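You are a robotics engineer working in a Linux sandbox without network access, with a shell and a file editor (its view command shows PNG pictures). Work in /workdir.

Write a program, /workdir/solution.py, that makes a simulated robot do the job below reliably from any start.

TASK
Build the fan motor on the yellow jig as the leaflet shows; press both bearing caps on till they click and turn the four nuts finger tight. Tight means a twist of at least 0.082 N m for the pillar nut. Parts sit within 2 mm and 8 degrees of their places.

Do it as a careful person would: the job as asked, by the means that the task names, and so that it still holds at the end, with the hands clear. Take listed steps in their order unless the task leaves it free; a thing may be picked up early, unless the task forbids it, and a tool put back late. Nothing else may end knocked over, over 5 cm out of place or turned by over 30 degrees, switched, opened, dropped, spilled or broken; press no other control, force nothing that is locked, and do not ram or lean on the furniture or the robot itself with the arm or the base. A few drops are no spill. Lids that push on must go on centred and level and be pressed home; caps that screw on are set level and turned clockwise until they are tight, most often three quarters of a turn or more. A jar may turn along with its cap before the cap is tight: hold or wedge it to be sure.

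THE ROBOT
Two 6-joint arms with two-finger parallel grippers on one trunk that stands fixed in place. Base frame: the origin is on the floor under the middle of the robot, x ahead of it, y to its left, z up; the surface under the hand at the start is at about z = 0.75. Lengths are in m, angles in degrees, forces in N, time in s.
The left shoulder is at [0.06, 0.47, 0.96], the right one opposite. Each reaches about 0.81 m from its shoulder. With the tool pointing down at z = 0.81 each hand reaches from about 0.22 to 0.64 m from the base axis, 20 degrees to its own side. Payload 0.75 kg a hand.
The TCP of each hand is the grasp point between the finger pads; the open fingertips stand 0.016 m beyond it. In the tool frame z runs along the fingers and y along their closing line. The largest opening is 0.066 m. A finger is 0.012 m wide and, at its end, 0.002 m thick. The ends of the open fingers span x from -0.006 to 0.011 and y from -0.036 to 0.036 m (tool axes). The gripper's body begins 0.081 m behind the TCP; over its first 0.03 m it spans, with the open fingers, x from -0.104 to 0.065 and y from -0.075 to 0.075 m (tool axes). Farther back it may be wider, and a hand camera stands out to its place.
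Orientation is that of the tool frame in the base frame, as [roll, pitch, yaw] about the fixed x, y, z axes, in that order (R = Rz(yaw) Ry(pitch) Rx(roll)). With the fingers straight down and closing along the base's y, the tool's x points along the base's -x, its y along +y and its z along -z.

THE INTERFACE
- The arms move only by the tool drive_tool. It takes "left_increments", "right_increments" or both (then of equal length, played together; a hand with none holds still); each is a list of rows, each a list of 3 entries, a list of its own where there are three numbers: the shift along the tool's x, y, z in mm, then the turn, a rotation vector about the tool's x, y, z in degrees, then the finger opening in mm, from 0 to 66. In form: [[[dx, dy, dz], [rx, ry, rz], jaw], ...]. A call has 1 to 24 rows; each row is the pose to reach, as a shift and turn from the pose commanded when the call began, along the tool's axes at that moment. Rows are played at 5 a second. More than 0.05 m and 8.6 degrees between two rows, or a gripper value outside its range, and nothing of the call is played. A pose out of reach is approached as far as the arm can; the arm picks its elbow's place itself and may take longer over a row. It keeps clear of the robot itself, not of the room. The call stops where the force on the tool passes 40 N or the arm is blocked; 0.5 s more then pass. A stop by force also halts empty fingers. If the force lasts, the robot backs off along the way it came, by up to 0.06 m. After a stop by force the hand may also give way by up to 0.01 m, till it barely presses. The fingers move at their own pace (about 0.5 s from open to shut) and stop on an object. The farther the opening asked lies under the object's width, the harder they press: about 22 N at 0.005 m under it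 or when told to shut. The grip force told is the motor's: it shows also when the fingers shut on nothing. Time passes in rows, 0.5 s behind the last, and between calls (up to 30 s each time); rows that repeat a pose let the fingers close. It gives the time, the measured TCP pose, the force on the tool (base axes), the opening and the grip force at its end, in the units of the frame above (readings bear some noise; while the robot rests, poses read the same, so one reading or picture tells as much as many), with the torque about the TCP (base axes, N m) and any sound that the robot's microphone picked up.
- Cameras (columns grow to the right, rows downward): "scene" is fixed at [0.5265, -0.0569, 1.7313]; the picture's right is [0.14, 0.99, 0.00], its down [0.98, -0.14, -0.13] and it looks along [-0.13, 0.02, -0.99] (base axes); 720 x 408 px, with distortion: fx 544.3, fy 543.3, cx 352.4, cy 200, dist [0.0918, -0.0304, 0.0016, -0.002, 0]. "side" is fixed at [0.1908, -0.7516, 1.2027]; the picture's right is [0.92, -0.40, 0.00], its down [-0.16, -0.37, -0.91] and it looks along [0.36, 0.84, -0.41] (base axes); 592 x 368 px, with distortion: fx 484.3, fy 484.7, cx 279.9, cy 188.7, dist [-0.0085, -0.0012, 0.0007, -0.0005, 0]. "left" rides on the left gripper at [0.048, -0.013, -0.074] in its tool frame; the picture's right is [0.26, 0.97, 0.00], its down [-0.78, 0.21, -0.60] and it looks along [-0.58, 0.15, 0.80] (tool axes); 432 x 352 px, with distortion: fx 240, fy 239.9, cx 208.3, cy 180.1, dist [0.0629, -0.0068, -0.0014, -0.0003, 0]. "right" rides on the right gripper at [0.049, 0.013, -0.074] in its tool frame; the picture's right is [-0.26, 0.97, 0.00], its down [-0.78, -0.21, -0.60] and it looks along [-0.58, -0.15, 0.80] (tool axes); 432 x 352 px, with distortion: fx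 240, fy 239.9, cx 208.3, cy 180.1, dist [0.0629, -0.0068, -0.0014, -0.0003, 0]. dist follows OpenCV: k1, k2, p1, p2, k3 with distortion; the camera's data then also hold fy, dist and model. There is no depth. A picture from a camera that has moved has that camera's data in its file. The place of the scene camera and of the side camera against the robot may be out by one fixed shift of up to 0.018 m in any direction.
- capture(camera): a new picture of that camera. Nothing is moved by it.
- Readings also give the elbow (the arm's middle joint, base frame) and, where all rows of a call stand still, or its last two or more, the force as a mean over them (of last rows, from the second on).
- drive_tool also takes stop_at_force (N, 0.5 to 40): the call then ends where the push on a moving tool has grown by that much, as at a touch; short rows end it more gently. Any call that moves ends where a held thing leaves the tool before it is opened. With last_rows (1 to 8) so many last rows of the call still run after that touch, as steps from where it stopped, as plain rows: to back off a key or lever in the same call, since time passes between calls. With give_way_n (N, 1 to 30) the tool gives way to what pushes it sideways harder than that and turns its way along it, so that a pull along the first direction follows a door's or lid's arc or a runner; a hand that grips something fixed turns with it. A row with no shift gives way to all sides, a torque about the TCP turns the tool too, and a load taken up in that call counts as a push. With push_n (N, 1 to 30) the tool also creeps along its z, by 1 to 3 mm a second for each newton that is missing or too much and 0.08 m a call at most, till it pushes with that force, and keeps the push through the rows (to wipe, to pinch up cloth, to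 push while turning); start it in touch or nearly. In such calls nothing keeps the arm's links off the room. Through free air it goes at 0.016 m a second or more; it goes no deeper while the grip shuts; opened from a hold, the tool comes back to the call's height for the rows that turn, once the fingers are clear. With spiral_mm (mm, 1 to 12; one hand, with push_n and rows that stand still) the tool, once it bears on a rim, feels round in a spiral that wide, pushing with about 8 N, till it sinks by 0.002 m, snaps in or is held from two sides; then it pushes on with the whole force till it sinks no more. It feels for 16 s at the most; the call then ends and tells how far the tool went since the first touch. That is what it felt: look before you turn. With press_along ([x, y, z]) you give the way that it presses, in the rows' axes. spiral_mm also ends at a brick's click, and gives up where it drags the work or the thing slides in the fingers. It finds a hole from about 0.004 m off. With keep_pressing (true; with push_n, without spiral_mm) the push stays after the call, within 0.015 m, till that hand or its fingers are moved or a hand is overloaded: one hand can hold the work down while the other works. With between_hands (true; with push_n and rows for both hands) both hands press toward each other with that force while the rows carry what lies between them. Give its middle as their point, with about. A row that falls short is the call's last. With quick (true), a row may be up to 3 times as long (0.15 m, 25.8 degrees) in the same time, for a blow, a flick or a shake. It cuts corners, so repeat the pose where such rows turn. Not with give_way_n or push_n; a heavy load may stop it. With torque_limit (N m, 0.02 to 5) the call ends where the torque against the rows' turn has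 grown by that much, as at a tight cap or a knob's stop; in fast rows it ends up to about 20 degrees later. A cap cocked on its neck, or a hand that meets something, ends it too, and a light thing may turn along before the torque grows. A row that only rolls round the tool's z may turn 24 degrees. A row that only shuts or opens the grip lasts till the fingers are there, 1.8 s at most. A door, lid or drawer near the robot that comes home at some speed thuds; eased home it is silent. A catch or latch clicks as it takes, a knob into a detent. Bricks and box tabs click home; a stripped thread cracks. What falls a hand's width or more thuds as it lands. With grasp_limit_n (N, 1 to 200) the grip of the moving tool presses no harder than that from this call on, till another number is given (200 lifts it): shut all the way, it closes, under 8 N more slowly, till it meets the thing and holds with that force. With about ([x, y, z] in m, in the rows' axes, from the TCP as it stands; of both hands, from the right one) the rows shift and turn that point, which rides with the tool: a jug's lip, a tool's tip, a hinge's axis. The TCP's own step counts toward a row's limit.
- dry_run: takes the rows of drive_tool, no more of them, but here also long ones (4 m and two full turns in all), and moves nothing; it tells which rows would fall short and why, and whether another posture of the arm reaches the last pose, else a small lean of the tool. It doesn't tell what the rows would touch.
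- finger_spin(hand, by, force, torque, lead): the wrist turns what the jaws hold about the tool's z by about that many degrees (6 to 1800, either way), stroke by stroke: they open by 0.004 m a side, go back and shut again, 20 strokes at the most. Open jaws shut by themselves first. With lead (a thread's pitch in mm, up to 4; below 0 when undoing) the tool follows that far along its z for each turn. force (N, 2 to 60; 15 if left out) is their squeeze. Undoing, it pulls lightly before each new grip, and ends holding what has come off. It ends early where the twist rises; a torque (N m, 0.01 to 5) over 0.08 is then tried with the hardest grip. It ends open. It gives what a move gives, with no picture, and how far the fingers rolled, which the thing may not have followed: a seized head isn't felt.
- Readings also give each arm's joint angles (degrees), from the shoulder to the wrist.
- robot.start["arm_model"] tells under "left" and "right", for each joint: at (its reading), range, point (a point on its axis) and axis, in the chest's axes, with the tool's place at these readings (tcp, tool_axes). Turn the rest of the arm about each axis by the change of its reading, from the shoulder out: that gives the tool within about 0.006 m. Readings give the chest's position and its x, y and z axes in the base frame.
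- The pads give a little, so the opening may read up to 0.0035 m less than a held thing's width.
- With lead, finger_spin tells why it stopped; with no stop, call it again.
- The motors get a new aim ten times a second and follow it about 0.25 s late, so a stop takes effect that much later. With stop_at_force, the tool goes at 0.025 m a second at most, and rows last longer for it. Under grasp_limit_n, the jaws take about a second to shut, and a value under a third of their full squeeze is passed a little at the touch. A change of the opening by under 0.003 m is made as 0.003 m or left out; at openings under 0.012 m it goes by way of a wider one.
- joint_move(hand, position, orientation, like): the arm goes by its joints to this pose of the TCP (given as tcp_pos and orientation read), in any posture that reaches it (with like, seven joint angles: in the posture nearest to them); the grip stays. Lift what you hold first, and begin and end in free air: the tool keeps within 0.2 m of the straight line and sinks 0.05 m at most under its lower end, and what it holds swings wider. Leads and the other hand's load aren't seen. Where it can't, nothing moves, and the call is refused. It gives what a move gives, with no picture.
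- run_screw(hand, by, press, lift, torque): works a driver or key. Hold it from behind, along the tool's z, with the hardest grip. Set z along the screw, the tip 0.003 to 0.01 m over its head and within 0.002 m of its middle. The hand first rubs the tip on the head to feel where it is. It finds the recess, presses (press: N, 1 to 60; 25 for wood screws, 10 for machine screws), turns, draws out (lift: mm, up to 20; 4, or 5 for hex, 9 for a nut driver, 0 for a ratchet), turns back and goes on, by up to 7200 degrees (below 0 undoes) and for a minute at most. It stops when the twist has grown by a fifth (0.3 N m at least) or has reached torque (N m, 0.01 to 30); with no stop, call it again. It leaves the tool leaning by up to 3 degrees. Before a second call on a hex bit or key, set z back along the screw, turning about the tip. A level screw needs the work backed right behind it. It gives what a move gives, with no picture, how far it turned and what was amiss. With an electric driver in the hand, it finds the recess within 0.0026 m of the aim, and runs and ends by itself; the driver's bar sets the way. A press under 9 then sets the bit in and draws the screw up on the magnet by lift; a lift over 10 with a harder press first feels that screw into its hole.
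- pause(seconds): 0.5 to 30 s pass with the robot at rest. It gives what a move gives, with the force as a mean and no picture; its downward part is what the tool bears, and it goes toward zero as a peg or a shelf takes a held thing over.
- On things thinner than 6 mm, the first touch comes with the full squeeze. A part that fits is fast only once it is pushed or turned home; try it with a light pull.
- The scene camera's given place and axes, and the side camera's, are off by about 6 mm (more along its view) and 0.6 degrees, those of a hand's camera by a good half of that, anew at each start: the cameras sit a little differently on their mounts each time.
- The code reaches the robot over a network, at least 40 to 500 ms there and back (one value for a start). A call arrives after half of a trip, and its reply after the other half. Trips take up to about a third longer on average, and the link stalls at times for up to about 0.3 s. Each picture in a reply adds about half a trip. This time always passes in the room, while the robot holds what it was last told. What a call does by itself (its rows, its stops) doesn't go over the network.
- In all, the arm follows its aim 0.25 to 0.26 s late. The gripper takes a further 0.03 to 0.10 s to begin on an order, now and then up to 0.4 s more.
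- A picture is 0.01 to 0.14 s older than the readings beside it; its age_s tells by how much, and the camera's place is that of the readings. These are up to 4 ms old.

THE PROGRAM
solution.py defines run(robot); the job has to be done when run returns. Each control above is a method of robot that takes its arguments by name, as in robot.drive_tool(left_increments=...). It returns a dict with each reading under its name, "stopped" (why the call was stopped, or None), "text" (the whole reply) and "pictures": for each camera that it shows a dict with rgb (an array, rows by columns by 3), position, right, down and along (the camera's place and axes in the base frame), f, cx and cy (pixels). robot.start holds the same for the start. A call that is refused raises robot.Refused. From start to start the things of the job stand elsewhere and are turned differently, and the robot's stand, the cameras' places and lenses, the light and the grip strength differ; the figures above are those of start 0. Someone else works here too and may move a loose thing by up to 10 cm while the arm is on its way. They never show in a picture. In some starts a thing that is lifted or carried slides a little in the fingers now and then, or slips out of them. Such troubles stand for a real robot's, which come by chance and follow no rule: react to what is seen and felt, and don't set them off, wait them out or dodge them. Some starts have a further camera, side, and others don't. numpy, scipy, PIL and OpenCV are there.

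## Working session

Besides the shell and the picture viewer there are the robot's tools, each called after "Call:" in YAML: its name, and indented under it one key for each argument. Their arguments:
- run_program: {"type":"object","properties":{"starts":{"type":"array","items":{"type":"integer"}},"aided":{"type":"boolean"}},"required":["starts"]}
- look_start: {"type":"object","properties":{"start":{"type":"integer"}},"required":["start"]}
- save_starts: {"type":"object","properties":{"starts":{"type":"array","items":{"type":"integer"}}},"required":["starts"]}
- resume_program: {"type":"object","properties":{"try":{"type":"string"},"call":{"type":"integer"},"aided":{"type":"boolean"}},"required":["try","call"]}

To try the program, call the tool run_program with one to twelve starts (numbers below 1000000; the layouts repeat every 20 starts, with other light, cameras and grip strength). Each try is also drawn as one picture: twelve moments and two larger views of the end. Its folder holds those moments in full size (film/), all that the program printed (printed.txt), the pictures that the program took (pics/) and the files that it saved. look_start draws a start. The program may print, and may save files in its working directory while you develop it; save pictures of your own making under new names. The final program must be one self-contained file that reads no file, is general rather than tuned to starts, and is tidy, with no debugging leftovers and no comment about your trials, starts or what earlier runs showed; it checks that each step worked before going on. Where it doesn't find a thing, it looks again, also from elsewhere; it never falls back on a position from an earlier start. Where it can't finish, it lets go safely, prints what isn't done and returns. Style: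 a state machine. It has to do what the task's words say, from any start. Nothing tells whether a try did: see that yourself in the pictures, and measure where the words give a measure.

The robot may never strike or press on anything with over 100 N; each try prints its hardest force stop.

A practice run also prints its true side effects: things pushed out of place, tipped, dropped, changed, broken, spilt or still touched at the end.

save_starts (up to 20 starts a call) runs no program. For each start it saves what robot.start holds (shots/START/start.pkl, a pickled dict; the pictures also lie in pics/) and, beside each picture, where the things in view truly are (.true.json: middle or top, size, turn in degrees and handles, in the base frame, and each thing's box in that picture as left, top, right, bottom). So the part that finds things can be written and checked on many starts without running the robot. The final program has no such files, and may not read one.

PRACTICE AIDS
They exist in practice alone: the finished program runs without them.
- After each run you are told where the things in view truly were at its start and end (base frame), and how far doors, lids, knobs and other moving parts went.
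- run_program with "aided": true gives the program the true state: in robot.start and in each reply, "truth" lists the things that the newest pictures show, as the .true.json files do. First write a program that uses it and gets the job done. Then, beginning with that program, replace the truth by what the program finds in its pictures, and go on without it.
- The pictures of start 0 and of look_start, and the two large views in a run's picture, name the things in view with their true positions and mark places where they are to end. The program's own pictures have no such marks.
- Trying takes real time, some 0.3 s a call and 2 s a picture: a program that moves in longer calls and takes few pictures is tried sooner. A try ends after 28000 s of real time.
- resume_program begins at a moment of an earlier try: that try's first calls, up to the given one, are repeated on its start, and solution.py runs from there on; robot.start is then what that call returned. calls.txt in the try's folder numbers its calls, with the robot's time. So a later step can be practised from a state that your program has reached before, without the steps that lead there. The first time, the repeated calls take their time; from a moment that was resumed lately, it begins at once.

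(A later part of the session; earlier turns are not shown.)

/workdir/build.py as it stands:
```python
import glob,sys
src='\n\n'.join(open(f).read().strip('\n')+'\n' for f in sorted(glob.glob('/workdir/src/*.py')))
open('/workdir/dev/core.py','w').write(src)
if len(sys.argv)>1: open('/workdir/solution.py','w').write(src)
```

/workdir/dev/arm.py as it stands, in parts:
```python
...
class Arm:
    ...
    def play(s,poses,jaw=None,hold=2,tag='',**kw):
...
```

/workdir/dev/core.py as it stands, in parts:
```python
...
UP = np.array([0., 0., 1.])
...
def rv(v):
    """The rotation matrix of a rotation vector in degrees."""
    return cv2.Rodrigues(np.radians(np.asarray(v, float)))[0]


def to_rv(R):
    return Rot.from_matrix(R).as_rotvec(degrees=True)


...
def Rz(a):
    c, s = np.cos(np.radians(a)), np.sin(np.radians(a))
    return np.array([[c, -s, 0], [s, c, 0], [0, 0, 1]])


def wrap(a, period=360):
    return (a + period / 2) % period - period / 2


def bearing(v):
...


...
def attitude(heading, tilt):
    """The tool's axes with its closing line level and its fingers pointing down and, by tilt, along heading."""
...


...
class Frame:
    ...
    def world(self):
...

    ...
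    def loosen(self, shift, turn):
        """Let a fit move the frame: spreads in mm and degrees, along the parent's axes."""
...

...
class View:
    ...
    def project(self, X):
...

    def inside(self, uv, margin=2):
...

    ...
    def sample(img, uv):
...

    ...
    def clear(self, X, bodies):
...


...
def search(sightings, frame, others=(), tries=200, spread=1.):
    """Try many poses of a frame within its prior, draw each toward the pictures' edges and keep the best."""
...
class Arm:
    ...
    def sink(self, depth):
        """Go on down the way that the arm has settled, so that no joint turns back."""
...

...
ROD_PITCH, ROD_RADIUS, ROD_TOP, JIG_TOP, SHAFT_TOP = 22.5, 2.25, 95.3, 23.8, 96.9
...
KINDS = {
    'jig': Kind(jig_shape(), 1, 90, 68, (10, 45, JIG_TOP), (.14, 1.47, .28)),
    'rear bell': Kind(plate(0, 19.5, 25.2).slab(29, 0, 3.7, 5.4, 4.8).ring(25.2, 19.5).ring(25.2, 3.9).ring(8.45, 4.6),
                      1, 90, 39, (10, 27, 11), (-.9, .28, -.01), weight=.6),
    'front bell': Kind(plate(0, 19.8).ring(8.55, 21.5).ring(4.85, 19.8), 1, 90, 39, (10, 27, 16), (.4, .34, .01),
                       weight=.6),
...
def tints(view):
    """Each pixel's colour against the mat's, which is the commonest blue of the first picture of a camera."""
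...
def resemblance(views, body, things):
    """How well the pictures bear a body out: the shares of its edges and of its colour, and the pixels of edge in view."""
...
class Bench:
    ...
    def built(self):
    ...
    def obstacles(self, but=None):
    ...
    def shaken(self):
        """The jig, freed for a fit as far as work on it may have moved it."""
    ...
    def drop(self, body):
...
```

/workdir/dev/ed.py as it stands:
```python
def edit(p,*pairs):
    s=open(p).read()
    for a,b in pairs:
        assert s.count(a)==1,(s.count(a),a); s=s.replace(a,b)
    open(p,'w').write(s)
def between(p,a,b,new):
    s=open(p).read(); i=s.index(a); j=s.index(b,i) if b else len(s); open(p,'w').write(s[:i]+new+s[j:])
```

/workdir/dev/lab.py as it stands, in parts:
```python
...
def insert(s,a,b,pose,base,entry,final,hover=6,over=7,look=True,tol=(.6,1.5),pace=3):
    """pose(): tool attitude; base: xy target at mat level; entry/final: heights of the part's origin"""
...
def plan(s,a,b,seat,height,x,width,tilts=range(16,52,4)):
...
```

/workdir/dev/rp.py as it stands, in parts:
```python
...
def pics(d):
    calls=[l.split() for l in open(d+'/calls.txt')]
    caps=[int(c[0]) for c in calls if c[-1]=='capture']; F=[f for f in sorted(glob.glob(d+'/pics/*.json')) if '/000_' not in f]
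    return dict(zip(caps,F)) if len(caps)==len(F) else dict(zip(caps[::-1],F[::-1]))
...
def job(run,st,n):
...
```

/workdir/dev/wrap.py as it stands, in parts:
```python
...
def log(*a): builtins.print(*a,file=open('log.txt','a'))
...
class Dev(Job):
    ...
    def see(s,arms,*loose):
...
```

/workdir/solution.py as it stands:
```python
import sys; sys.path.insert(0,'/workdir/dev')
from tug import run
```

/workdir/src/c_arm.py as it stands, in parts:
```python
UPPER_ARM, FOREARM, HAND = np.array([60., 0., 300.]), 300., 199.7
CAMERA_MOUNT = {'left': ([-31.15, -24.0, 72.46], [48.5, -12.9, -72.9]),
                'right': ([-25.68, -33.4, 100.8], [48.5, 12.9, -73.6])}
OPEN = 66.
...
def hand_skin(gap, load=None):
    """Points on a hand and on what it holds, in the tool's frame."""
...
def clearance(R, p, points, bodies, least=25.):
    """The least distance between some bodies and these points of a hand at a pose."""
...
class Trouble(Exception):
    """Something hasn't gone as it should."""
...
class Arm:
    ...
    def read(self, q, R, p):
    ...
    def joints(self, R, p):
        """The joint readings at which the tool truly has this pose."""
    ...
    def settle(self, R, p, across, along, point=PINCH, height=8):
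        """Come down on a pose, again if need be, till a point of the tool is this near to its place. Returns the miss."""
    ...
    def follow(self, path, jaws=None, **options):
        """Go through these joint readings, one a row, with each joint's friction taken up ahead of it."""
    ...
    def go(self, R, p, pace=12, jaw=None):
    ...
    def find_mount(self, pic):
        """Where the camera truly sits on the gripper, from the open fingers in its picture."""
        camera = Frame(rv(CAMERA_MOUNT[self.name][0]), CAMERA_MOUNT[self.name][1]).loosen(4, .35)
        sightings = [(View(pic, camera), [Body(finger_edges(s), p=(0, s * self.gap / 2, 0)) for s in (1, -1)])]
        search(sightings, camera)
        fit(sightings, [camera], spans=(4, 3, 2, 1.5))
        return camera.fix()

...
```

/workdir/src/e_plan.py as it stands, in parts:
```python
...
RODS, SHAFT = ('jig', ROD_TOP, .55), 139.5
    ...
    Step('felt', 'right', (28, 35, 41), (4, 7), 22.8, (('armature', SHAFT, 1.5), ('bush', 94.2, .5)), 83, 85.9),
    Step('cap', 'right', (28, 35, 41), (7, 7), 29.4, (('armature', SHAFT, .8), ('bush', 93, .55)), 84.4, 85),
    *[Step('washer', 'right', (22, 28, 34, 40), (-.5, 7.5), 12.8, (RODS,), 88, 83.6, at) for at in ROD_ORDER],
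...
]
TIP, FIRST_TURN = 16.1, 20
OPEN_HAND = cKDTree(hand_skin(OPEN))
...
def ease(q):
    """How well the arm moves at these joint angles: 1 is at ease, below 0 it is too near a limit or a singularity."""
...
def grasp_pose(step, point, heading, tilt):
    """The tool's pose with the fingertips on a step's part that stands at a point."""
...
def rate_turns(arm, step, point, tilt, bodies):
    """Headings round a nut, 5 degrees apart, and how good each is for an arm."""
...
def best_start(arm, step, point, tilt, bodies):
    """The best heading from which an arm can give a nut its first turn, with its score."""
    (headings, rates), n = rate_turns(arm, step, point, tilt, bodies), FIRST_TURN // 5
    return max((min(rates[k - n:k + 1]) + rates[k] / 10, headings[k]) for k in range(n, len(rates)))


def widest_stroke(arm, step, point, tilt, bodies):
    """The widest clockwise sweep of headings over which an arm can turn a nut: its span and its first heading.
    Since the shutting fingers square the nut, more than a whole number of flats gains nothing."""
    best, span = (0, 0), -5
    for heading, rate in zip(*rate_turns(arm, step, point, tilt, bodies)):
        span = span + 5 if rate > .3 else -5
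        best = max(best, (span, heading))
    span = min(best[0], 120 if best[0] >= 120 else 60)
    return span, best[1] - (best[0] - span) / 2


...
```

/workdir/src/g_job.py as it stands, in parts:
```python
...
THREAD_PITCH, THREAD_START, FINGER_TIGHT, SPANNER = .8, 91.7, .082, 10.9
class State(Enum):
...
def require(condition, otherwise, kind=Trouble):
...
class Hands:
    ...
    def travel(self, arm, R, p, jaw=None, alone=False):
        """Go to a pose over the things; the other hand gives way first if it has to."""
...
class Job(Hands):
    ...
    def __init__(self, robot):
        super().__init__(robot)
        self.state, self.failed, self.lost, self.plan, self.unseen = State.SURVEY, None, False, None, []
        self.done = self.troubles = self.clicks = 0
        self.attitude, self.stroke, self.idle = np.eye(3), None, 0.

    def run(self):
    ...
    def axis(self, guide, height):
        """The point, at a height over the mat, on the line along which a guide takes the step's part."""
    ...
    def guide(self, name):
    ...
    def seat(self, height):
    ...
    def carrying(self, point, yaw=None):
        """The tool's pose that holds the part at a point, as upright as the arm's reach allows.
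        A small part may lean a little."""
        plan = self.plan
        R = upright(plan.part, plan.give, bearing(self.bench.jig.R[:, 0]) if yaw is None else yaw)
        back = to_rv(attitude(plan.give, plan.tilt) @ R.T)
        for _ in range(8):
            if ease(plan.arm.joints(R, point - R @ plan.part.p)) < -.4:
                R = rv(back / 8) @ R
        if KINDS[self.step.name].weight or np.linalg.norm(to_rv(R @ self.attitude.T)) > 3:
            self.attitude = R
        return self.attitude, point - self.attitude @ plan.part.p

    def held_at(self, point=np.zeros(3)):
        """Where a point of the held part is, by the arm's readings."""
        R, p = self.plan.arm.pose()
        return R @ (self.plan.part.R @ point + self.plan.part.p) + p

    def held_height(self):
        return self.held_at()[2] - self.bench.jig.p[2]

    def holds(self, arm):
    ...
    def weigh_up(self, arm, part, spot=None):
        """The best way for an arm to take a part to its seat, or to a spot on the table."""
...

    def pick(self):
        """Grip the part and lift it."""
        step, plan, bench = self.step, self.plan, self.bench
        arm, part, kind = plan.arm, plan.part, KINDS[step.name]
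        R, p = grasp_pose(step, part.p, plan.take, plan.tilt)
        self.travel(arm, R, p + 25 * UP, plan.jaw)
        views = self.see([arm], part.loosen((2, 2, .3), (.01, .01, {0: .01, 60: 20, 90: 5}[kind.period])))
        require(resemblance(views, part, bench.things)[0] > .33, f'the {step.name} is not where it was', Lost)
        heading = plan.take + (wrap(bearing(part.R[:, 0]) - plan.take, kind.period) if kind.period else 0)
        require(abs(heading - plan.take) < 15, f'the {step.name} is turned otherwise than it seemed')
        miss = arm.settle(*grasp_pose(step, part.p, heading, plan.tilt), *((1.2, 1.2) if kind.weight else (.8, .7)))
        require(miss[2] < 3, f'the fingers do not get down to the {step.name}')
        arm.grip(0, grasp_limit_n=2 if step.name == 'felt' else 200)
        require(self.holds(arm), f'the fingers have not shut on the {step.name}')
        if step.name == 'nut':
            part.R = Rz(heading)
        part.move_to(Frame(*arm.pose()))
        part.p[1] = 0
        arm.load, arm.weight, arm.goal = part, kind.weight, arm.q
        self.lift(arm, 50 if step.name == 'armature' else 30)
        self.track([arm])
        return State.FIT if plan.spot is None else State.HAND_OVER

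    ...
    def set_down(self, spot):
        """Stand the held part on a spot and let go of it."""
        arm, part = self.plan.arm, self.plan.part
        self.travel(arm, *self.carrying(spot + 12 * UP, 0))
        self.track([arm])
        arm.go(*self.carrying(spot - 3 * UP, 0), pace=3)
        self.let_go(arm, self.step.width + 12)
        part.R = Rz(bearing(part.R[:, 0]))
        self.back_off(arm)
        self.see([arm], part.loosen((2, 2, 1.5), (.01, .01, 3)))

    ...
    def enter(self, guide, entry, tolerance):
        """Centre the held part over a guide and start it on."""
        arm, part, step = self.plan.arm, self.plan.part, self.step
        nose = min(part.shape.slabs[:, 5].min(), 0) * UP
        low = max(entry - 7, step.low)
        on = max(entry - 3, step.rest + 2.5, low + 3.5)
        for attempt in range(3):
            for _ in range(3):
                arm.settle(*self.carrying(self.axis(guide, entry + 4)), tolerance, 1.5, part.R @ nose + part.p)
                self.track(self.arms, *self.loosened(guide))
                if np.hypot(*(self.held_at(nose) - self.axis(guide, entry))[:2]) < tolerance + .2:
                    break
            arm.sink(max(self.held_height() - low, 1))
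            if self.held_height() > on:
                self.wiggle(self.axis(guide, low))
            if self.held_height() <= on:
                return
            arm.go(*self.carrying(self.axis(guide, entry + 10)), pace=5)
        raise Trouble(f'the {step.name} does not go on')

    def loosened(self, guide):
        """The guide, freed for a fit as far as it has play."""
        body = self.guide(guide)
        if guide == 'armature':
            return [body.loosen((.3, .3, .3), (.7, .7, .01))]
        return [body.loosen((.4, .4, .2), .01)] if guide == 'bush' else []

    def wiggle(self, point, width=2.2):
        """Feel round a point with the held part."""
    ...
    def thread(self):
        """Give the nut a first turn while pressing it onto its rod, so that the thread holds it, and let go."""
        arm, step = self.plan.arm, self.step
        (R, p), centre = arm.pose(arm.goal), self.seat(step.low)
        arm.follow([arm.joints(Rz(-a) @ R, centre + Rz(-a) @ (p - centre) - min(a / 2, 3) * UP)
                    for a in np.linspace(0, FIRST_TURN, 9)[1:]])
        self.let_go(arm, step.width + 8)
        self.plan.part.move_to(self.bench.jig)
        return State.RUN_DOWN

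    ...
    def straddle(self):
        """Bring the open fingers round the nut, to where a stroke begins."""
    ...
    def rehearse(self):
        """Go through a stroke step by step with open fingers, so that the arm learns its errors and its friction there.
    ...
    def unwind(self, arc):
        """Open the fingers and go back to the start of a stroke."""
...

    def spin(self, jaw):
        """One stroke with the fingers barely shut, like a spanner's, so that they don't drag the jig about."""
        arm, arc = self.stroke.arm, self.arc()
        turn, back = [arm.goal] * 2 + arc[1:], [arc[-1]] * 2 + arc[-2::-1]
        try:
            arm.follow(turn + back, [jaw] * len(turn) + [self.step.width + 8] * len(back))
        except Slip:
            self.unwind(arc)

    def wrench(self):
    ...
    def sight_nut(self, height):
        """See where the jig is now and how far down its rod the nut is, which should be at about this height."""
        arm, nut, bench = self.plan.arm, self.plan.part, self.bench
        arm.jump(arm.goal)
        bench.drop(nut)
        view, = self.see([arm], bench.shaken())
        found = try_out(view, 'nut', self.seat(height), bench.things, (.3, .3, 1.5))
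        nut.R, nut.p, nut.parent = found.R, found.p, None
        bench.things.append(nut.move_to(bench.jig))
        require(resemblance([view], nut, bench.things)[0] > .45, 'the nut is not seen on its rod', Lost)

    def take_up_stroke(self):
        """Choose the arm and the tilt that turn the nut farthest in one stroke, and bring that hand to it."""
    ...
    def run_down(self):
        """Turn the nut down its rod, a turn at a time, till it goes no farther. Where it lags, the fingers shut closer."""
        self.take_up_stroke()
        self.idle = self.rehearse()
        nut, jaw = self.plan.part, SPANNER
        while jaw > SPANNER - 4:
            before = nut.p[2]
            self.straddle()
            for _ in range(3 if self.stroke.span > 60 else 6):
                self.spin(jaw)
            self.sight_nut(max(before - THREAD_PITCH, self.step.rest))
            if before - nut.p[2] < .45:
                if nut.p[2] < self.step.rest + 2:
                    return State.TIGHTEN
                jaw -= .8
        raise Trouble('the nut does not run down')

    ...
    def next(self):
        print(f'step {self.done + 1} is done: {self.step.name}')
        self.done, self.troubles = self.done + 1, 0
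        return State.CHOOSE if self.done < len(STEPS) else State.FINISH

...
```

```bash
cd /workdir; cat > dev/onrod.py <<'E'
import sys; sys.path.insert(0,'/workdir/dev')
from rp import *
W.log=lambda *a:None
def brass(j,view,at):
    R,p=j.bench.jig.world()
    X=np.array([p+R@[at[0]+dx,at[1]+dy,z] for z in (92,93,94) for dx,dy in ((0,0),(.7,0),(-.7,0),(0,.7),(0,-.7))])
    uv=view.project(X); ok=view.inside(uv)&view.clear(X,[b for b in j.bench.things if b.name not in('nut','jig')])
    return (np.median(view.sample(tints(view),uv[ok]),axis=0) if ok.sum()>5 else None)
for s in sys.argv[1:]:
    d='/workdir/runs/054_start'+s; L=[l.split() for l in open(d+'/log.txt') if re.match(r'\d+ t=',l)]
    P=pics(d)
    for a,b in zip(L,L[1:]):
        if a[2] in('RUN_DOWN','CHECK') and a[4]=='nut':
            st=int(a[0]); caps=[c for c in P if st<c<=int(b[0])]
            j=job('054_start'+s,st,0)
            for c in (caps[:1]+caps[3::3]+caps[-1:] if len(caps)>1 else caps):
                arm=j.arms['right' in P[c]]; j.robot.n=c-1; Arm.just_driven=None; arm.gap=20 if a[2]=='RUN_DOWN' else 66
                j.bench.drop(j.plan.part)
                view,=j.see([arm],j.bench.shaken())
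                out=[]
                for k,at in enumerate(ROD_ORDER):
                    t=brass(j,view,at)
                    out.append(('*' if k==j.done-15 else '+' if k<j.done-15 else '-')+(str(t.round(2)) if t is not None else ''))
                print(s,j.done,c,*out,flush=True)
E
(python3 dev/onrod.py 122 132 135 137 > /tmp/o1.txt 2>&1 &  python3 dev/onrod.py 126 134 138 140 > /tmp/o2.txt 2>&1; wait); python3 - <<'E'
import re,numpy as np
D={'*':[],'+':[],'-':[]}
for l in open('/tmp/o1.txt').readlines()+open('/tmp/o2.txt').readlines():
    if 'Error' in l or 'File' in l: print(l)
    for k,v in re.findall(r'([*+-])\[(.*?)\]',l):
        v=[float(x) for x in v.split()]; D[k].append(v)
        if k=='*' and v[1]<1: print(l.strip())
for k in D: print(k,len(D[k]),np.percentile(D[k],[0,2,10,50,90,98,100],axis=0).T.round(2))
E
```

```text
122 15 607 *[-0.92  0.53  0.02] -[0.21 0.57 0.07] -[0.26 0.51 0.06] -[0.15 0.55 0.07]
122 15 640 *[0.35 0.52 0.05] -[-0.11  0.53  0.04] -[0.21 0.55 0.07] -[0.16 0.51 0.05]
122 16 806 +[0.21 0.5  0.04] *[-0.29  0.61  0.07] -[-0.28  0.64  0.08] -[-0.36  0.68  0.08]
122 16 806 +[0.2  0.51 0.04] *[-0.29  0.61  0.07] -[-0.28  0.63  0.08] -[-0.36  0.68  0.08]
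122 16 811 +[-0.91  0.65  0.03] *[-1.02  0.54  0.04] -[0.13 0.57 0.06] -[-0.18  0.61  0.06]
122 16 814 +[0.18 0.5  0.04] *[-0.08  0.55  0.05] -[-0.2   0.63  0.07] -[-0.4   0.71  0.08]
122 16 867 +[0.34 0.47 0.03] *[0.24 0.48 0.03] -[0.1  0.58 0.05] -[-0.07  0.71  0.08]
132 15 613 *[-0.4   0.66  0.07] - -[-0.38  0.62  0.06] -
132 15 649 *[0.11 0.57 0.07] -[0.11 0.5  0.06] -[0.29 0.54 0.06] -[0.2  0.57 0.07]
132 15 675 *[0.28 0.51 0.05] -[-0.01  0.59  0.07] -[0.13 0.55 0.07] -[0.07 0.56 0.06]
132 15 675 *[0.28 0.51 0.05] -[-0.    0.59  0.07] -[0.14 0.55 0.07] -[0.07 0.56 0.06]
132 16 786 +[-0.55  1.92  0.46] *[0.67 0.37 0.01] -[0.37 0.46 0.04] -[0.53 0.42 0.02]
132 17 884 +[-0.5   1.87  0.44] +[0.82 0.37 0.01] *[0.32 0.49 0.05] -[0.7  0.4  0.02]
132 18 1064 + +[-0.65  1.83  0.47] +[-0.19  1.24  0.17] *[0.41 0.57 0.07]
132 18 1088 + +[-0.34  1.54  0.38] +[-0.49  1.82  0.41] *[0.58 0.49 0.05]
132 18 1112 + +[-0.35  1.54  0.38] +[-0.51  2.1   0.48] *[0.49 0.5  0.06]
132 18 1112 + +[-0.35  1.54  0.38] +[-0.51  2.1   0.48] *[0.49 0.5  0.06]
135 15 628 *[-0.42  0.64  0.07] - -[-0.37  0.63  0.07] -
135 15 660 *[0.14 0.62 0.09] - -[-0.24  0.9  -0.07] -[0.32 0.57 0.07]
135 17 881 +[-0.55  1.89  0.44] +[0.47 0.4  0.02] *[0.3  0.44 0.04] -[0.58 0.38 0.02]
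135 18 1074 +[-1.09  0.68  0.05] +[-0.94  2.06  0.53] +[0.74 0.44 0.04] *[0.47 0.54 0.07]
135 18 1100 + +[-0.25  1.42  0.33] +[-0.43  1.75  0.37] *[0.82 0.42 0.04]
135 18 1124 + +[-0.26  1.5   0.33] +[-0.54  2.25  0.53] *[0.58 0.46 0.05]
135 18 1124 + +[-0.26  1.5   0.33] +[-0.55  2.26  0.53] *[0.58 0.46 0.05]
137 15 608 *[0.1  0.52 0.05] - -[0.04 0.58 0.06] -[0.13 0.48 0.05]
137 15 641 *[-0.46  0.52  0.02] -[-0.18  0.77  0.01] - -[0.13 0.55 0.06]
137 15 693 *[0.04 0.59 0.06] - -[-0.02  0.61  0.07] -[0.01 0.6  0.07]
137 15 693 *[0.04 0.58 0.06] - -[-0.02  0.61  0.07] -[0.01 0.6  0.07]
137 16 747 +[0.09 0.58 0.07] *[-0.04  0.6   0.07] -[0.11 0.57 0.07] -[0.18 0.49 0.05]
137 16 804 + *[-0.2   0.69  0.07] -[0.09 0.55 0.06] -
137 17 947 +[-0.35  1.86  0.44] +[-0.03  0.64  0.06] *[0.13 0.5  0.05] -[0.01 0.55 0.06]
137 17 973 + +[-0.51  1.64  0.38] *[0.09 0.51 0.04] -[0.04 0.52 0.05]
137 17 973 + +[-0.51  1.64  0.38] *[0.09 0.52 0.04] -[0.05 0.52 0.05]
137 18 1091 + + +[-0.61  0.76  0.09] *[-0.4   0.6   0.06]
137 18 1117 + +[-0.68  1.7   0.41] +[-0.5   1.6   0.28] *[0.05 0.63 0.08]
137 18 1141 + +[-0.39  1.54  0.35] +[-0.6   2.05  0.46] *[0.19 0.57 0.06]
137 18 1141 + +[-0.39  1.54  0.35] +[-0.6   2.05  0.46] *[0.19 0.58 0.06]
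126 15 680 *[-0.58  0.66  0.08] -[-0.17  0.6   0.07] -[-0.18  0.58  0.07] -[0.01 0.51 0.05]
126 15 713 *[-0.18  0.56  0.06] - -[0.01 0.56 0.07] -[-0.06  0.46  0.05]
126 15 737 *[-0.5   0.67  0.08] -[0.07 0.59 0.06] -[0.09 0.57 0.07] -[0.   0.51 0.05]
126 15 761 *[-0.03  0.55  0.07] - -[0.08 0.51 0.06] -[0.08 0.43 0.04]
126 15 761 *[-0.03  0.55  0.07] - -[0.08 0.51 0.06] -[0.07 0.43 0.04]
126 16 820 +[-0.1   0.63  0.08] *[-0.    0.58  0.07] -[0.11 0.53 0.06] -[-0.1   0.53  0.05]
126 16 855 +[0.03 0.57 0.08] *[0.04 0.5  0.06] -[-0.02  0.53  0.07] -[-0.02  0.46  0.05]
126 16 879 +[0.   0.52 0.05] *[0.04 0.51 0.06] -[-0.08  0.51  0.05] -
126 16 903 +[-0.32  0.61  0.08] *[0.2  0.46 0.04] -[-0.    0.53  0.06] -[0.42 0.44 0.04]
126 16 903 +[-0.3   0.62  0.08] *[0.22 0.46 0.04] -[-0.01  0.53  0.07] -[0.43 0.44 0.04]
126 17 952 + +[0.18 0.58 0.07] *[0.5  0.5  0.05] -[0.4  0.53 0.06]
126 17 987 +[-0.    0.54  0.05] +[-0.29  0.55  0.06] *[-0.09  0.55  0.06] -[0.04 0.48 0.05]
126 17 987 +[-0.01  0.54  0.05] +[-0.28  0.55  0.06] *[-0.09  0.55  0.06] -[0.08 0.47 0.04]
126 17 1062 + +[0.18 0.56 0.06] *[0.2  0.46 0.04] -[-0.09  0.57  0.05]
126 17 1097 +[-0.03  0.57  0.06] +[-0.71  1.8   0.43] *[-0.03  0.54  0.06] -[0.11 0.42 0.04]
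126 17 1121 + +[0.03 0.66 0.08] *[0.25 0.51 0.05] -
126 17 1145 +[-0.68  1.64  0.39] + *[0.12 0.57 0.07] -[0.02 0.52 0.05]
126 17 1145 +[-0.67  1.63  0.39] + *[0.11 0.57 0.07] -[0.   0.52 0.06]
134 15 639 *[-0.04  0.58  0.05] -[0.32 0.57 0.07] -[0.36 0.53 0.06] -
134 15 736 *[0.07 0.49 0.05] -[-0.32  0.63  0.06] -[0.12 0.51 0.06] -[0.   0.5  0.06]
134 15 736 *[0.06 0.49 0.05] -[-0.31  0.62  0.06] -[0.11 0.52 0.06] -[0.02 0.5  0.06]
134 16 814 +[0.21 0.54 0.06] *[-0.11  0.6   0.07] -[-0.17  0.6   0.08] -[-0.09  0.57  0.07]
134 16 895 + *[0.15 0.61 0.07] - -
134 16 895 + *[0.15 0.61 0.07] - -
134 17 949 +[-1.06  1.96  0.49] + *[0.15 0.53 0.07] -[0.32 0.43 0.03]
134 17 986 +[-0.61  1.69  0.4 ] + *[0.06 0.55 0.07] -[0.29 0.45 0.04]
134 17 1010 +[-0.92  1.79  0.45] + *[0.08 0.53 0.07] -[0.23 0.44 0.04]
134 18 1106 +[-1.04  2.09  0.53] +[-0.46  1.54  0.36] + *[0.15 0.51 0.05]
134 18 1157 +[-0.82  2.02  0.52] +[-0.36  1.65  0.38] + *[0.28 0.49 0.05]
134 18 1181 +[-0.82  2.16  0.58] +[-0.43  1.81  0.43] + *[0.21 0.53 0.05]
138 15 646 *[-0.47  0.78  0.08] - -[-0.51  0.78  0.11] -
138 15 696 *[-0.82  0.5   0.02] -[0.32 0.6  0.08] -[-0.39  0.92 -0.05] -[0.26 0.59 0.07]
138 16 840 + *[0.49 0.53 0.06] -[0.43 0.51 0.05] -
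138 17 938 + + *[-0.1   0.57  0.07] -[0.82 0.39 0.02]
138 17 1020 + +[-0.5   1.84  0.43] *[0.02 0.5  0.05] -[0.12 0.52 0.06]
138 17 1020 + +[-0.5   1.84  0.43] *[0.02 0.5  0.05] -[0.11 0.52 0.06]
138 18 1086 +[-0.89  2.08  0.55] +[-0.42  1.72  0.4 ] + *[0.22 0.52 0.05]
138 18 1146 + +[-0.16  1.65  0.38] +[0.49 0.49 0.05] *[0.43 0.58 0.08]
138 18 1174 +[-0.58  1.83  0.43] +[-0.67  1.83  0.46] +[-0.27  0.71  0.1 ] *[-2.16  0.55 -0.04]
138 18 1174 +[-0.58  1.83  0.43] +[-0.67  1.83  0.46] +[-0.27  0.71  0.1 ] *[-2.16  0.55 -0.04]
140 15 597 *[0.22 0.49 0.05] - - -[0.43 0.45 0.03]
140 15 662 *[-0.3   0.58  0.03] - -[-0.57  0.65  0.06] -
140 15 690 *[0.19 0.53 0.06] -[0.07 0.57 0.07] -[0.16 0.58 0.06] -[0.19 0.58 0.06]
140 15 690 *[0.19 0.53 0.06] -[0.07 0.57 0.07] -[0.17 0.58 0.06] -[0.19 0.58 0.06]
140 16 795 + *[0.06 0.64 0.07] -[0.58 0.52 0.06] -
140 17 933 +[-0.24  1.7   0.39] +[-0.21  0.83  0.11] *[0.44 0.48 0.04] -[0.44 0.45 0.04]
140 18 1056 +[-0.69  2.08  0.55] +[-0.13  1.48  0.36] + *[0.43 0.5  0.05]
140 18 1131 +[-0.66  1.7   0.4 ] +[-0.88  1.97  0.52] +[-0.36  0.76  0.1 ] *[-2.11  0.62  0.01]
140 18 1155 + + +[-0.42  2.06  0.45] *[0.2  0.6  0.08]
140 18 1155 + + +[-0.41  2.06  0.45] *[0.19 0.61 0.08]
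* 94 [[-2.16 -2.12 -0.65  0.08  0.46  0.59  0.82]
 [ 0.37  0.44  0.48  0.55  0.67  1.79  1.87]
 [-0.04  0.    0.04  0.06  0.08  0.43  0.45]]
+ 133 [[-1.1  -1.05 -0.89 -0.5   0.06  0.48  0.82]
 [ 0.37  0.46  0.54  1.62  2.06  2.17  2.26]
 [-0.29  0.01  0.05  0.38  0.49  0.54  0.58]]
- 162 [[-0.75 -0.4  -0.2   0.14  0.48  0.75  0.83]
 [ 0.35  0.38  0.42  0.52  0.63  0.87  1.38]
 [-0.26 -0.04  0.03  0.06  0.07  0.08  0.11]]
```

```bash
cd /workdir; for s in 122 132; do grep -c capture runs/054_start$s/calls.txt; ls runs/054_start$s/pics/*.json | wc -l; ls runs/054_start$s/pics | tail -3; done; ls runs/054_start122/pics/*.json | sed -n '1,12p;100,106p' | xargs -n1 basename | tr '\n' ' '
```

```text
278
282
991_left.png
992_right.json
992_right.png
248
252
982_right.png
991_right.json
991_right.png
000_left.json 000_right.json 000_scene.json 000_side.json 003_scene.json 005_left.json 009_right.json 012_left.json 013_right.json 017_left.json 018_right.json 021_left.json 213_left.json 215_left.json 222_left.json 225_right.json 232_right.json 235_left.json 236_right.json 
```

```bash
cd /workdir; sed -i "s|F=\[f for f in sorted(glob.glob(d+'/pics/\*.json')) if '/000_' not in f\]|F=[f for f in sorted(glob.glob(d+'/pics/*.json'),key=lambda f:int(f.split('/')[-1].split('_')[0])) if '/000_' not in f]|" dev/rp.py; grep -n "F=" dev/rp.py | cut -c1-80
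(python3 dev/onrod.py 122 132 135 137 > /tmp/o1.txt 2>&1 &  python3 dev/onrod.py 126 134 138 140 > /tmp/o2.txt 2>&1; wait); cat > /tmp/s.py <<'E'
import re,numpy as np
D={'*':[],'+':[],'-':[]}; n=0
for l in open('/tmp/o1.txt').readlines()+open('/tmp/o2.txt').readlines():
    if 'Error' in l or 'File' in l: print(l)
    for k,v in re.findall(r'([*+-])\[(.*?)\]',l):
        v=[float(x) for x in v.split()]; D[k].append(v)
        if (k=='*' and v[1]<1.1 or k=='-' and v[1]>.9) and n<12: print(l.strip()); n+=1
for k in D: print(k,len(D[k]),np.percentile(D[k],[0,2,10,50,90,98,100],axis=0).T.round(2))
E
python3 /tmp/s.py
```

```text
8:    caps=[int(c[0]) for c in calls if c[-1]=='capture']; F=[f for f in sorted(
126 17 987 + +[-0.83  1.91  0.48] *[0.22 0.63 0.08] -[0.26 0.56 0.06]
126 17 987 + +[-0.82  1.91  0.48] *[0.22 0.62 0.08] -[0.26 0.56 0.06]
126 17 992 +[-0.41  1.64  0.39] +[-0.49  1.35  0.32] *[0.09 0.53 0.04] -[0.02 0.56 0.05]
* 151 [[-1.08 -0.88 -0.77 -0.54 -0.26 -0.07  0.22]
 [ 0.53  1.34  1.46  1.66  2.1   2.25  2.3 ]
 [ 0.04  0.28  0.34  0.38  0.49  0.53  0.54]]
+ 149 [[-1.19 -0.97 -0.84 -0.51 -0.25 -0.12  0.06]
 [ 1.35  1.36  1.43  1.69  2.08  2.17  2.2 ]
 [ 0.31  0.32  0.34  0.4   0.53  0.56  0.59]]
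- 166 [[-0.22 -0.13 -0.02  0.25  0.64  0.83  0.87]
 [ 0.37  0.37  0.39  0.52  0.57  0.6   0.69]
 [ 0.01  0.02  0.02  0.05  0.07  0.07  0.09]]
```

```bash
cd /workdir; cp -r src dev/old6; python3 - <<'E'
exec(open('dev/ed.py').read())
edit('src/c_arm.py',
("""CAMERA_MOUNT = {'left': ([-31.15, -24.0, 72.46], [48.5, -12.9, -72.9]),
                'right': ([-25.68, -33.4, 100.8], [48.5, 12.9, -73.6])}""",
"""CAMERA_MOUNT = {'left': ([-31.15, -24.0, 72.46], [50.5, -12.9, -73.3]),
                'right': ([-25.68, -33.4, 100.8], [50.5, 12.9, -73.3])}"""),
("        search(sightings, camera)\n","        search(sightings, camera, tries=2000)\n"))
edit('src/e_plan.py',
("29.4, (('armature', SHAFT, .8), ('bush', 93, .55)), 84.4, 85)","29.4, (('armature', SHAFT, .8), ('bush', 93, .55)), 86.3, 85)"),
("TIP, FIRST_TURN = 16.1, 20","TIP, LEAST_TURN = 16.1, 20"),
("FIRST_TURN // 5","LEAST_TURN // 5"),
('''def widest_stroke(''','''def first_turn(arm, step, point, tilt, heading, bodies):
    """How far an arm turns a nut from a heading before it first lets go."""
    headings, rates = rate_turns(arm, step, point, tilt, bodies)
    blocked = headings[(headings < heading - LEAST_TURN - 2.5) & (np.array(rates) < .3)]
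    return min(heading - blocked.max(initial=headings[0]) - 5, 60)


def widest_stroke('''))
edit('src/g_job.py',
('''        """The tool's pose that holds the part at a point, as upright as the arm's reach allows.
        A small part may lean a little."""
        plan = self.plan
''','''        """The tool's pose that holds the part at a point, as upright as the arm's reach allows.
        A small part may lean a little, and farther where the hand would have no room at its seat."""
        plan, small = self.plan, not KINDS[self.step.name].weight
'''),
('''        for _ in range(8):
            if ease(plan.arm.joints(R, point - R @ plan.part.p)) < -.4:
                R = rv(back / 8) @ R
        if KINDS[self.step.name].weight or np.linalg.norm(to_rv(R @ self.attitude.T)) > 3:
            self.attitude = R
        return self.attitude, point - self.attitude @ plan.part.p
''','''        for _ in range(8):
            if ease(plan.arm.joints(R, point - R @ plan.part.p)) > -.4 and not (small and self.cramped(R)):
                break
            R = rv(back / 8) @ R
        if not small or np.linalg.norm(to_rv(R @ self.attitude.T)) > 3:
            self.attitude = R
        return self.attitude, point - self.attitude @ plan.part.p

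    def cramped(self, R):
        """Whether the hand, at this attitude, would touch the motor as it brings the part to its seat."""
        arm, part = self.plan.arm, self.plan.part
        return self.plan.spot is None and clearance(R, self.seat(self.step.low + 3) - R @ part.p, hand_skin(arm.gap),
                                                    self.bench.built(), 6) < .5
'''),
('''    def pick(self):
        """Grip the part and lift it."""
        step, plan, bench = self.step, self.plan, self.bench
        arm, part, kind = plan.arm, plan.part, KINDS[step.name]
        R, p = grasp_pose(step, part.p, plan.take, plan.tilt)
        self.travel(arm, R, p + 25 * UP, plan.jaw)
        views = self.see([arm], part.loosen((2, 2, .3), (.01, .01, {0: .01, 60: 20, 90: 5}[kind.period])))
        require(resemblance(views, part, bench.things)[0] > .33, f'the {step.name} is not where it was', Lost)
        heading = plan.take + (wrap(bearing(part.R[:, 0]) - plan.take, kind.period) if kind.period else 0)
        require(abs(heading - plan.take) < 15, f'the {step.name} is turned otherwise than it seemed')
        miss = arm.settle(*grasp_pose(step, part.p, heading, plan.tilt), *((1.2, 1.2) if kind.weight else (.8, .7)))
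''','''    def approach(self):
        """Bring the open hand over the part, from another side if it is turned otherwise than it seemed.
        Returns the heading that is square to it."""
        step, period = self.step, KINDS[self.step.name].period
        for _ in range(3):
            plan, part = self.plan, self.plan.part
            R, p = grasp_pose(step, part.p, plan.take, plan.tilt)
            self.travel(plan.arm, R, p + 25 * UP, plan.jaw)
            views = self.see([plan.arm], part.loosen((2, 2, .3), (.01, .01, {0: .01, 60: 20, 90: 5}[period])))
            require(resemblance(views, part, self.bench.things)[0] > .33, f'the {step.name} is not where it was', Lost)
            askew = wrap(bearing(part.R[:, 0]) - plan.take, period) if period else 0
            if abs(askew) < 15:
                return plan.take + askew
            self.plan = self.weigh_up(plan.arm, part, plan.spot)
            require(self.plan.score > -.3, f'the {step.name} is out of reach')
        raise Trouble(f'it is not clear how the {step.name} is turned')

    def pick(self):
        """Grip the part and lift it."""
        heading = self.approach()
        step, plan = self.step, self.plan
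        arm, part, kind = plan.arm, plan.part, KINDS[step.name]
        miss = arm.settle(*grasp_pose(step, part.p, heading, plan.tilt), *((1.2, 1.2) if kind.weight else (.8, .7)))
'''),
('''        """The guide, freed for a fit as far as it has play."""
        body = self.guide(guide)
        if guide == 'armature':
            return [body.loosen((.3, .3, .3), (.7, .7, .01))]
        return [body.loosen((.4, .4, .2), .01)] if guide == 'bush' else []
''','''        """The guide, freed for a fit as far as it has play, and the jig if the hand may have pushed it."""
        body, jig = self.guide(guide), [self.bench.shaken()] if self.jolted else []
        if guide == 'armature':
            return jig + [body.loosen((.3, .3, .3), (.7, .7, .01))]
        return jig + [body.loosen((.4, .4, .2), .01)] if guide == 'bush' else jig
'''),
('''            arm.go(*self.carrying(self.axis(guide, entry + 10)), pace=5)
''','''            self.jolted = True
            arm.go(*self.carrying(self.axis(guide, entry + 10)), pace=5)
'''),
('''        self.done = self.troubles = self.clicks = 0
''','''        self.done = self.troubles = self.clicks = 0
        self.jolted = False
'''),
('''        self.done, self.troubles = self.done + 1, 0
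''','''        self.done, self.troubles, self.jolted = self.done + 1, 0, False
'''),
('''        arm, part = self.plan.arm, self.plan.part
        if arm.load and self.holds(arm) and''','''        arm, part = self.plan.arm, self.plan.part
        self.jolted |= self.failed is State.FIT
        if arm.load and self.holds(arm) and'''),
('''        arm.follow([arm.joints(Rz(-a) @ R, centre + Rz(-a) @ (p - centre) - min(a / 2, 3) * UP)
                    for a in np.linspace(0, FIRST_TURN, 9)[1:]])
''','''        turn = first_turn(arm, step, centre, self.plan.tilt, self.plan.give, self.bench.obstacles())
        arm.follow([arm.joints(Rz(-a) @ R, centre + Rz(-a) @ (p - centre) - np.interp(a, [0, 6, 20, 35], [0, 4, 4, 0]) * UP)
                    for a in np.linspace(0, turn, int(turn / 3) + 2)[1:]])
'''),
('''    def spin(self, jaw):
        """One stroke with the fingers barely shut, like a spanner's, so that they don't drag the jig about."""
        arm, arc = self.stroke.arm, self.arc()
        turn, back = [arm.goal] * 2 + arc[1:], [arc[-1]] * 2 + arc[-2::-1]
        try:
            arm.follow(turn + back, [jaw] * len(turn) + [self.step.width + 8] * len(back))
        except Slip:
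            self.unwind(arc)
''','''    def spin(self, jaw, skip=0):
        """One stroke with the fingers barely shut, like a spanner's, so that they don't drag the jig about.
        They stay open over the first degrees that are to be skipped."""
        arm, arc, wide = self.stroke.arm, self.arc(), self.step.width + 8
        k = min(round(skip / self.stroke.span * (len(arc) - 1)), len(arc) - 1)
        lead = arc[1:k + 1] + [arc[k]] * (2 if k else 0)
        turn, back = [arc[k] if k else arm.goal] * 2 + arc[k + 1:], [arc[-1]] * 2 + arc[-2::-1]
        try:
            arm.follow(lead + turn + back, [wide] * len(lead) + [jaw] * len(turn) + [wide] * len(back))
        except Slip:
            self.unwind(arc)
'''),
('''        require(resemblance([view], nut, bench.things)[0] > .45, 'the nut is not seen on its rod', Lost)
''','''        tip = view.project([self.seat(ROD_TOP - depth) for depth in (1.5, 2.5, 3.5)])
        brass = np.median(view.sample(tints(view), tip)[:, 1]) > 1
        require(brass or resemblance([view], nut, bench.things)[0] > .55, 'the nut is not seen on its rod', Lost)
'''),
('''        """Turn the nut down its rod, a turn at a time, till it goes no farther. Where it lags, the fingers shut closer."""
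        self.take_up_stroke()
        self.idle = self.rehearse()
        nut, jaw = self.plan.part, SPANNER
''','''        """Turn the nut down its rod, a turn at a time, till it goes no farther. Where it lags, the fingers shut closer.
        They first shut square to its flats, so as not to turn it back out of the thread."""
        self.take_up_stroke()
        self.idle = self.rehearse()
        nut, jaw = self.plan.part, SPANNER
        self.straddle()
        self.spin(jaw, max(wrap(self.stroke.first - bearing(nut.world()[0][:, 0]) - 15, 60) + 15, 0))
'''))
E
python3 build.py; grep -n "jolted" src/g_job.py | head -20
```

```text
186:        self.jolted = False
472:            self.jolted = True
478:        body, jig = self.guide(guide), [self.bench.shaken()] if self.jolted else []
695:        self.done, self.troubles, self.jolted = self.done + 1, 0, False
703:        self.jolted |= self.failed is State.FIT
```

```bash
cd /workdir; python3 - <<'E'
exec(open('dev/ed.py').read())
edit('src/g_job.py',
("np.interp(a, [0, 6, 20, 35], [0, 4, 4, 0]) * UP","min(a / 2, 4) * UP"),
("        if not small or np.linalg.norm(to_rv(R @ self.attitude.T)) > 3:","        if not small or np.linalg.norm(to_rv(R @ self.attitude.T)) > 3 or self.cramped(self.attitude):"),
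('''            arm.sink(max(self.held_height() - low, 1))
            if self.held_height() > on:
                self.wiggle(self.axis(guide, low))
            if self.held_height() <= on:
                return
''','''            if self.held_at(nose)[2] < self.axis(guide, entry + 8 + nose[2])[2]:
                arm.sink(max(self.held_height() - low, 1))
                if self.held_height() > on:
                    self.wiggle(self.axis(guide, low))
                if self.held_height() <= on:
                    return
'''))
edit('src/g_job.py',("            if self.held_at(nose)[2] < self.axis(guide, entry + 8 + nose[2])[2]:","            if self.held_height() < entry + 8.5:"))
E
python3 build.py; grep -h '>>>' runs/05[014]*/log.txt | grep -v 'is done' | sed -E 's/step [0-9]+//; s/stopped in row.*//' | cut -c1-100 | sort | uniq -c | sort -rn | head -40; python3 - <<'E'
import glob,re,numpy as np
Z=[]
for f in glob.glob('/workdir/runs/05[014]*/log.txt'):
    on=False
    for l in open(f):
        m=re.match(r'(\d+) t=\d+ (\w+) (\d+)',l)
        if m: on=m.group(2)=='FIT'; k=m.group(3)
        m=re.search(r'settle \w \d+ \[(.*)\]',l)
        if m and on:
            z=float(m.group(1).split()[2]); Z.append(z)
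            if z>3 and '133' not in f and '054_start122' not in f: print(f[14:26],k,l.strip())
print(np.percentile(Z,[1,10,50,90,95]))
E
```

```text
     17 >>> not done: nothing
     14 >>> pick, : the nut is turned otherwise than it seemed
     10 >>> find, : no nut is to be seen
      8 >>> fit, : the right arm stopped short: None
      8 >>> fit, : the felt is not seen in the fingers
      6 >>> fit, : the nut does not go on
      4 >>> pick, : the fingers have not shut on the bush
      3 >>> run_down, : the nut is not seen on its rod
      3 >>> pick, : the left arm stopped short: 
      3 >>> pick, : the felt is not where it was
      3 >>> pick, : the bush is not where it was
      3 >>> fit, : the right arm stopped short: 
      3 >>> check, : the nut is not seen on its rod
      3 >>> a bush has been moved
      2 >>> tighten, : the nut is not tight
      2 >>> tighten, : the nut does not run down
      2 >>> pick, : the spacer is not where it was
      2 >>> pick, : the rear bell is not where it was
      2 >>> not done: nut, nut, nut
      2 >>> not done: nut
      2 >>> fit, : the bush does not go on
      2 >>> check, : the felt is not seen in its place
      2 >>> a spacer has been moved
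      1 >>> tighten, : the nut is not seen on its rod
      1 >>> pick, : the front bell is not where it was
      1 >>> pick, : the fingers do not get down to the felt
      1 >>> pick, : the felt has left the fingers
      1 >>> not done: felt, cap, stator, armature, spacer, front bell, bush, felt, cap, washer, washer, wash
      1 >>> not done: bush, felt, cap, stator, armature, spacer, front bell, bush, felt, cap, washer, washer
      1 >>> hand_over, : the left arm stopped short: 
      1 >>> fit, : the left arm stopped short: 
      1 >>> fit, : the felt has left the fingers
      1 >>> check, : the rear bell is not seated
      1 >>> a felt has been moved
050_start118 4 247 settle r 8 [-0.8   1.29  3.18]
051_start129 16 802 settle r 9 [-8.91 -4.82  5.38]
051_start129 16 812 settle r 8 [-9.2  -6.08  3.15]
[-1.3   -0.6    0.07   0.782  1.16 ]
```

```bash
cd /workdir; cat build.py; python3 - <<'E'
import ast,re
src=open('dev/core.py').read(); t=ast.parse(src)
names=set()
for n in ast.walk(t):
    if isinstance(n,(ast.FunctionDef,ast.ClassDef)): names.add(n.name)
    if isinstance(n,ast.Name) and isinstance(n.ctx,ast.Store): names.add(n.id)
    if isinstance(n,ast.Attribute) and isinstance(n.ctx,ast.Store): names.add(n.attr)
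    if isinstance(n,ast.arg): names.add(n.arg)
print([n for n in names if len(re.findall(r'\b'+n+r'\b',src))<2])
print([n for n in names if len(re.findall(r'\b'+n+r'\b',src))==2 and len(n)>3])
print(len(src.splitlines()), max(map(len,src.splitlines())), sum(len(l)>120 for l in src.splitlines()))
E
head -30 dev/core.py
```

```text
import glob,sys
src='\n\n'.join(open(f).read().strip('\n')+'\n' for f in sorted(glob.glob('/workdir/src/*.py')))
open('/workdir/dev/core.py','w').write(src)
if len(sys.argv)>1: open('/workdir/solution.py','w').write(src)
['run_down', 'check', 'pick', 'survey', 'tighten', 'hand_over', 'finish', 'press', 'choose', 'attempt', 'recover']
['FRICTION', 'approach', 'seer', 'anchor', 'MOST_STRAIN', 'aside', 'lookout', 'STIFFNESS', 'paths', 'route', 'stage', 'PRESS_STIFFNESS', 'names', 'enter', 'find_mount', 'hints', 'first_turn', 'FINGER_SKIN', 'gaps', 'levers', 'Bench', 'rehearse', 'HAND_SKETCH', 'TIGHTEN', 'Hands', 'strokes', 'sigma', 'condition', 'LOAD_FRICTION', 'column', 'ARMATURE_BLOCK', 'cells', 'nut_shape', 'THREAD_START', 'inward', 'image', 'SEARCH_PLACES', 'fine', 'FINGERS', 'knee', 'find', 'wrench', 'take_up_stroke', 'berths', 'widest_stroke', 'Plan', 'reached', 'nearest_edges', 'strength', 'advance', 'finger_solid', 'post_watcher', 'brass', 'finger_edges', 'TABLE_HEIGHT', 'Stroke', 'forget', 'foot', 'hauling', 'next', 'notice_gaps', 'liked', 'FINGER_TIGHT', 'jig_shape', 'swing', 'best_start', 'register', 'confirm', 'behind', 'HAND_SKIN', 'inverse', 'blade', 'way_down', 'ridge', 'blocked', 'index', 'PRESS', 'most', 'lively', 'skip', 'leniency', 'strain', 'FINGER', 'sound', 'sight_jig', 'label', 'heavy']
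1979 128 16
from contextlib import suppress
from enum import Enum, auto
from itertools import product
from typing import NamedTuple

import cv2
import numpy as np
from scipy.spatial import ConvexHull, cKDTree
from scipy.spatial.transform import Rotation as Rot

UP = np.array([0., 0., 1.])


def unit(v):
    return v / np.maximum(np.linalg.norm(v, axis=-1, keepdims=True), 1e-12)


def rv(v):
    """The rotation matrix of a rotation vector in degrees."""
    return cv2.Rodrigues(np.radians(np.asarray(v, float)))[0]


def to_rv(R):
    return Rot.from_matrix(R).as_rotvec(degrees=True)


def Ry(a):
    c, s = np.cos(np.radians(a)), np.sin(np.radians(a))
    return np.array([[c, 0, s], [0, 1, 0], [-s, 0, c]])
```

```bash
cd /workdir; grep -n "\.rays\|foot\b\|\.index\|agreement(.\+)\|spread=\|within\|alone\|\.cov\b" src/*.py | grep -v "agreement()" | cut -c1-150; awk 'length>120{print FILENAME": "FNR": "length}' src/*.py
```

```text
src/b_vis.py:9:        self.cov = None
src/b_vis.py:100:    def block(self, half, corner, z0, z1, hole=0., foot=True):
src/b_vis.py:102:        if foot:
src/b_vis.py:263:        self.index = np.nonzero(keep)[0]
src/b_vis.py:314:    def agreement(self, body=None, within=.9):
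src/b_vis.py:316:        i = np.ones(len(self.who), bool) if body is None else self.who == self.bodies.index(body)
src/b_vis.py:318:        return (self.weight * (np.abs(self.misses()) < within))[i].sum() / max(total, 1e-6), 3 * total
src/b_vis.py:341:                f.cov = cov[k, k]
src/b_vis.py:366:def search(sightings, frame, others=(), tries=200, spread=1.):
src/b_vis.py:367:    """Try many poses of a frame within its prior, draw each toward the pictures' edges and keep the best."""
src/c_arm.py:323:    def expect(self, view, spread=1):
src/c_arm.py:342:                info = np.linalg.inv(TO_DEGREES @ tool.cov @ TO_DEGREES + STRAY)
src/g_job.py:108:    def travel(self, arm, R, p, jaw=None, alone=False):
src/g_job.py:112:        if not alone:
src/g_job.py:125:        self.travel(arm, attitude(30 * arm.side, 25), np.array([400, -250 * arm.side, z + 180]), OPEN, alone=True)
src/b_vis.py: 160: 124
src/b_vis.py: 376: 122
src/c_arm.py: 48: 121
src/c_arm.py: 228: 122
src/d_parts.py: 49: 125
src/e_plan.py: 57: 122
src/e_plan.py: 129: 121
src/f_map.py: 61: 123
src/f_map.py: 184: 122
src/f_map.py: 193: 121
src/g_job.py: 68: 127
src/g_job.py: 93: 123
src/g_job.py: 257: 123
src/g_job.py: 368: 126
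src/g_job.py: 528: 125
src/g_job.py: 649: 128
```

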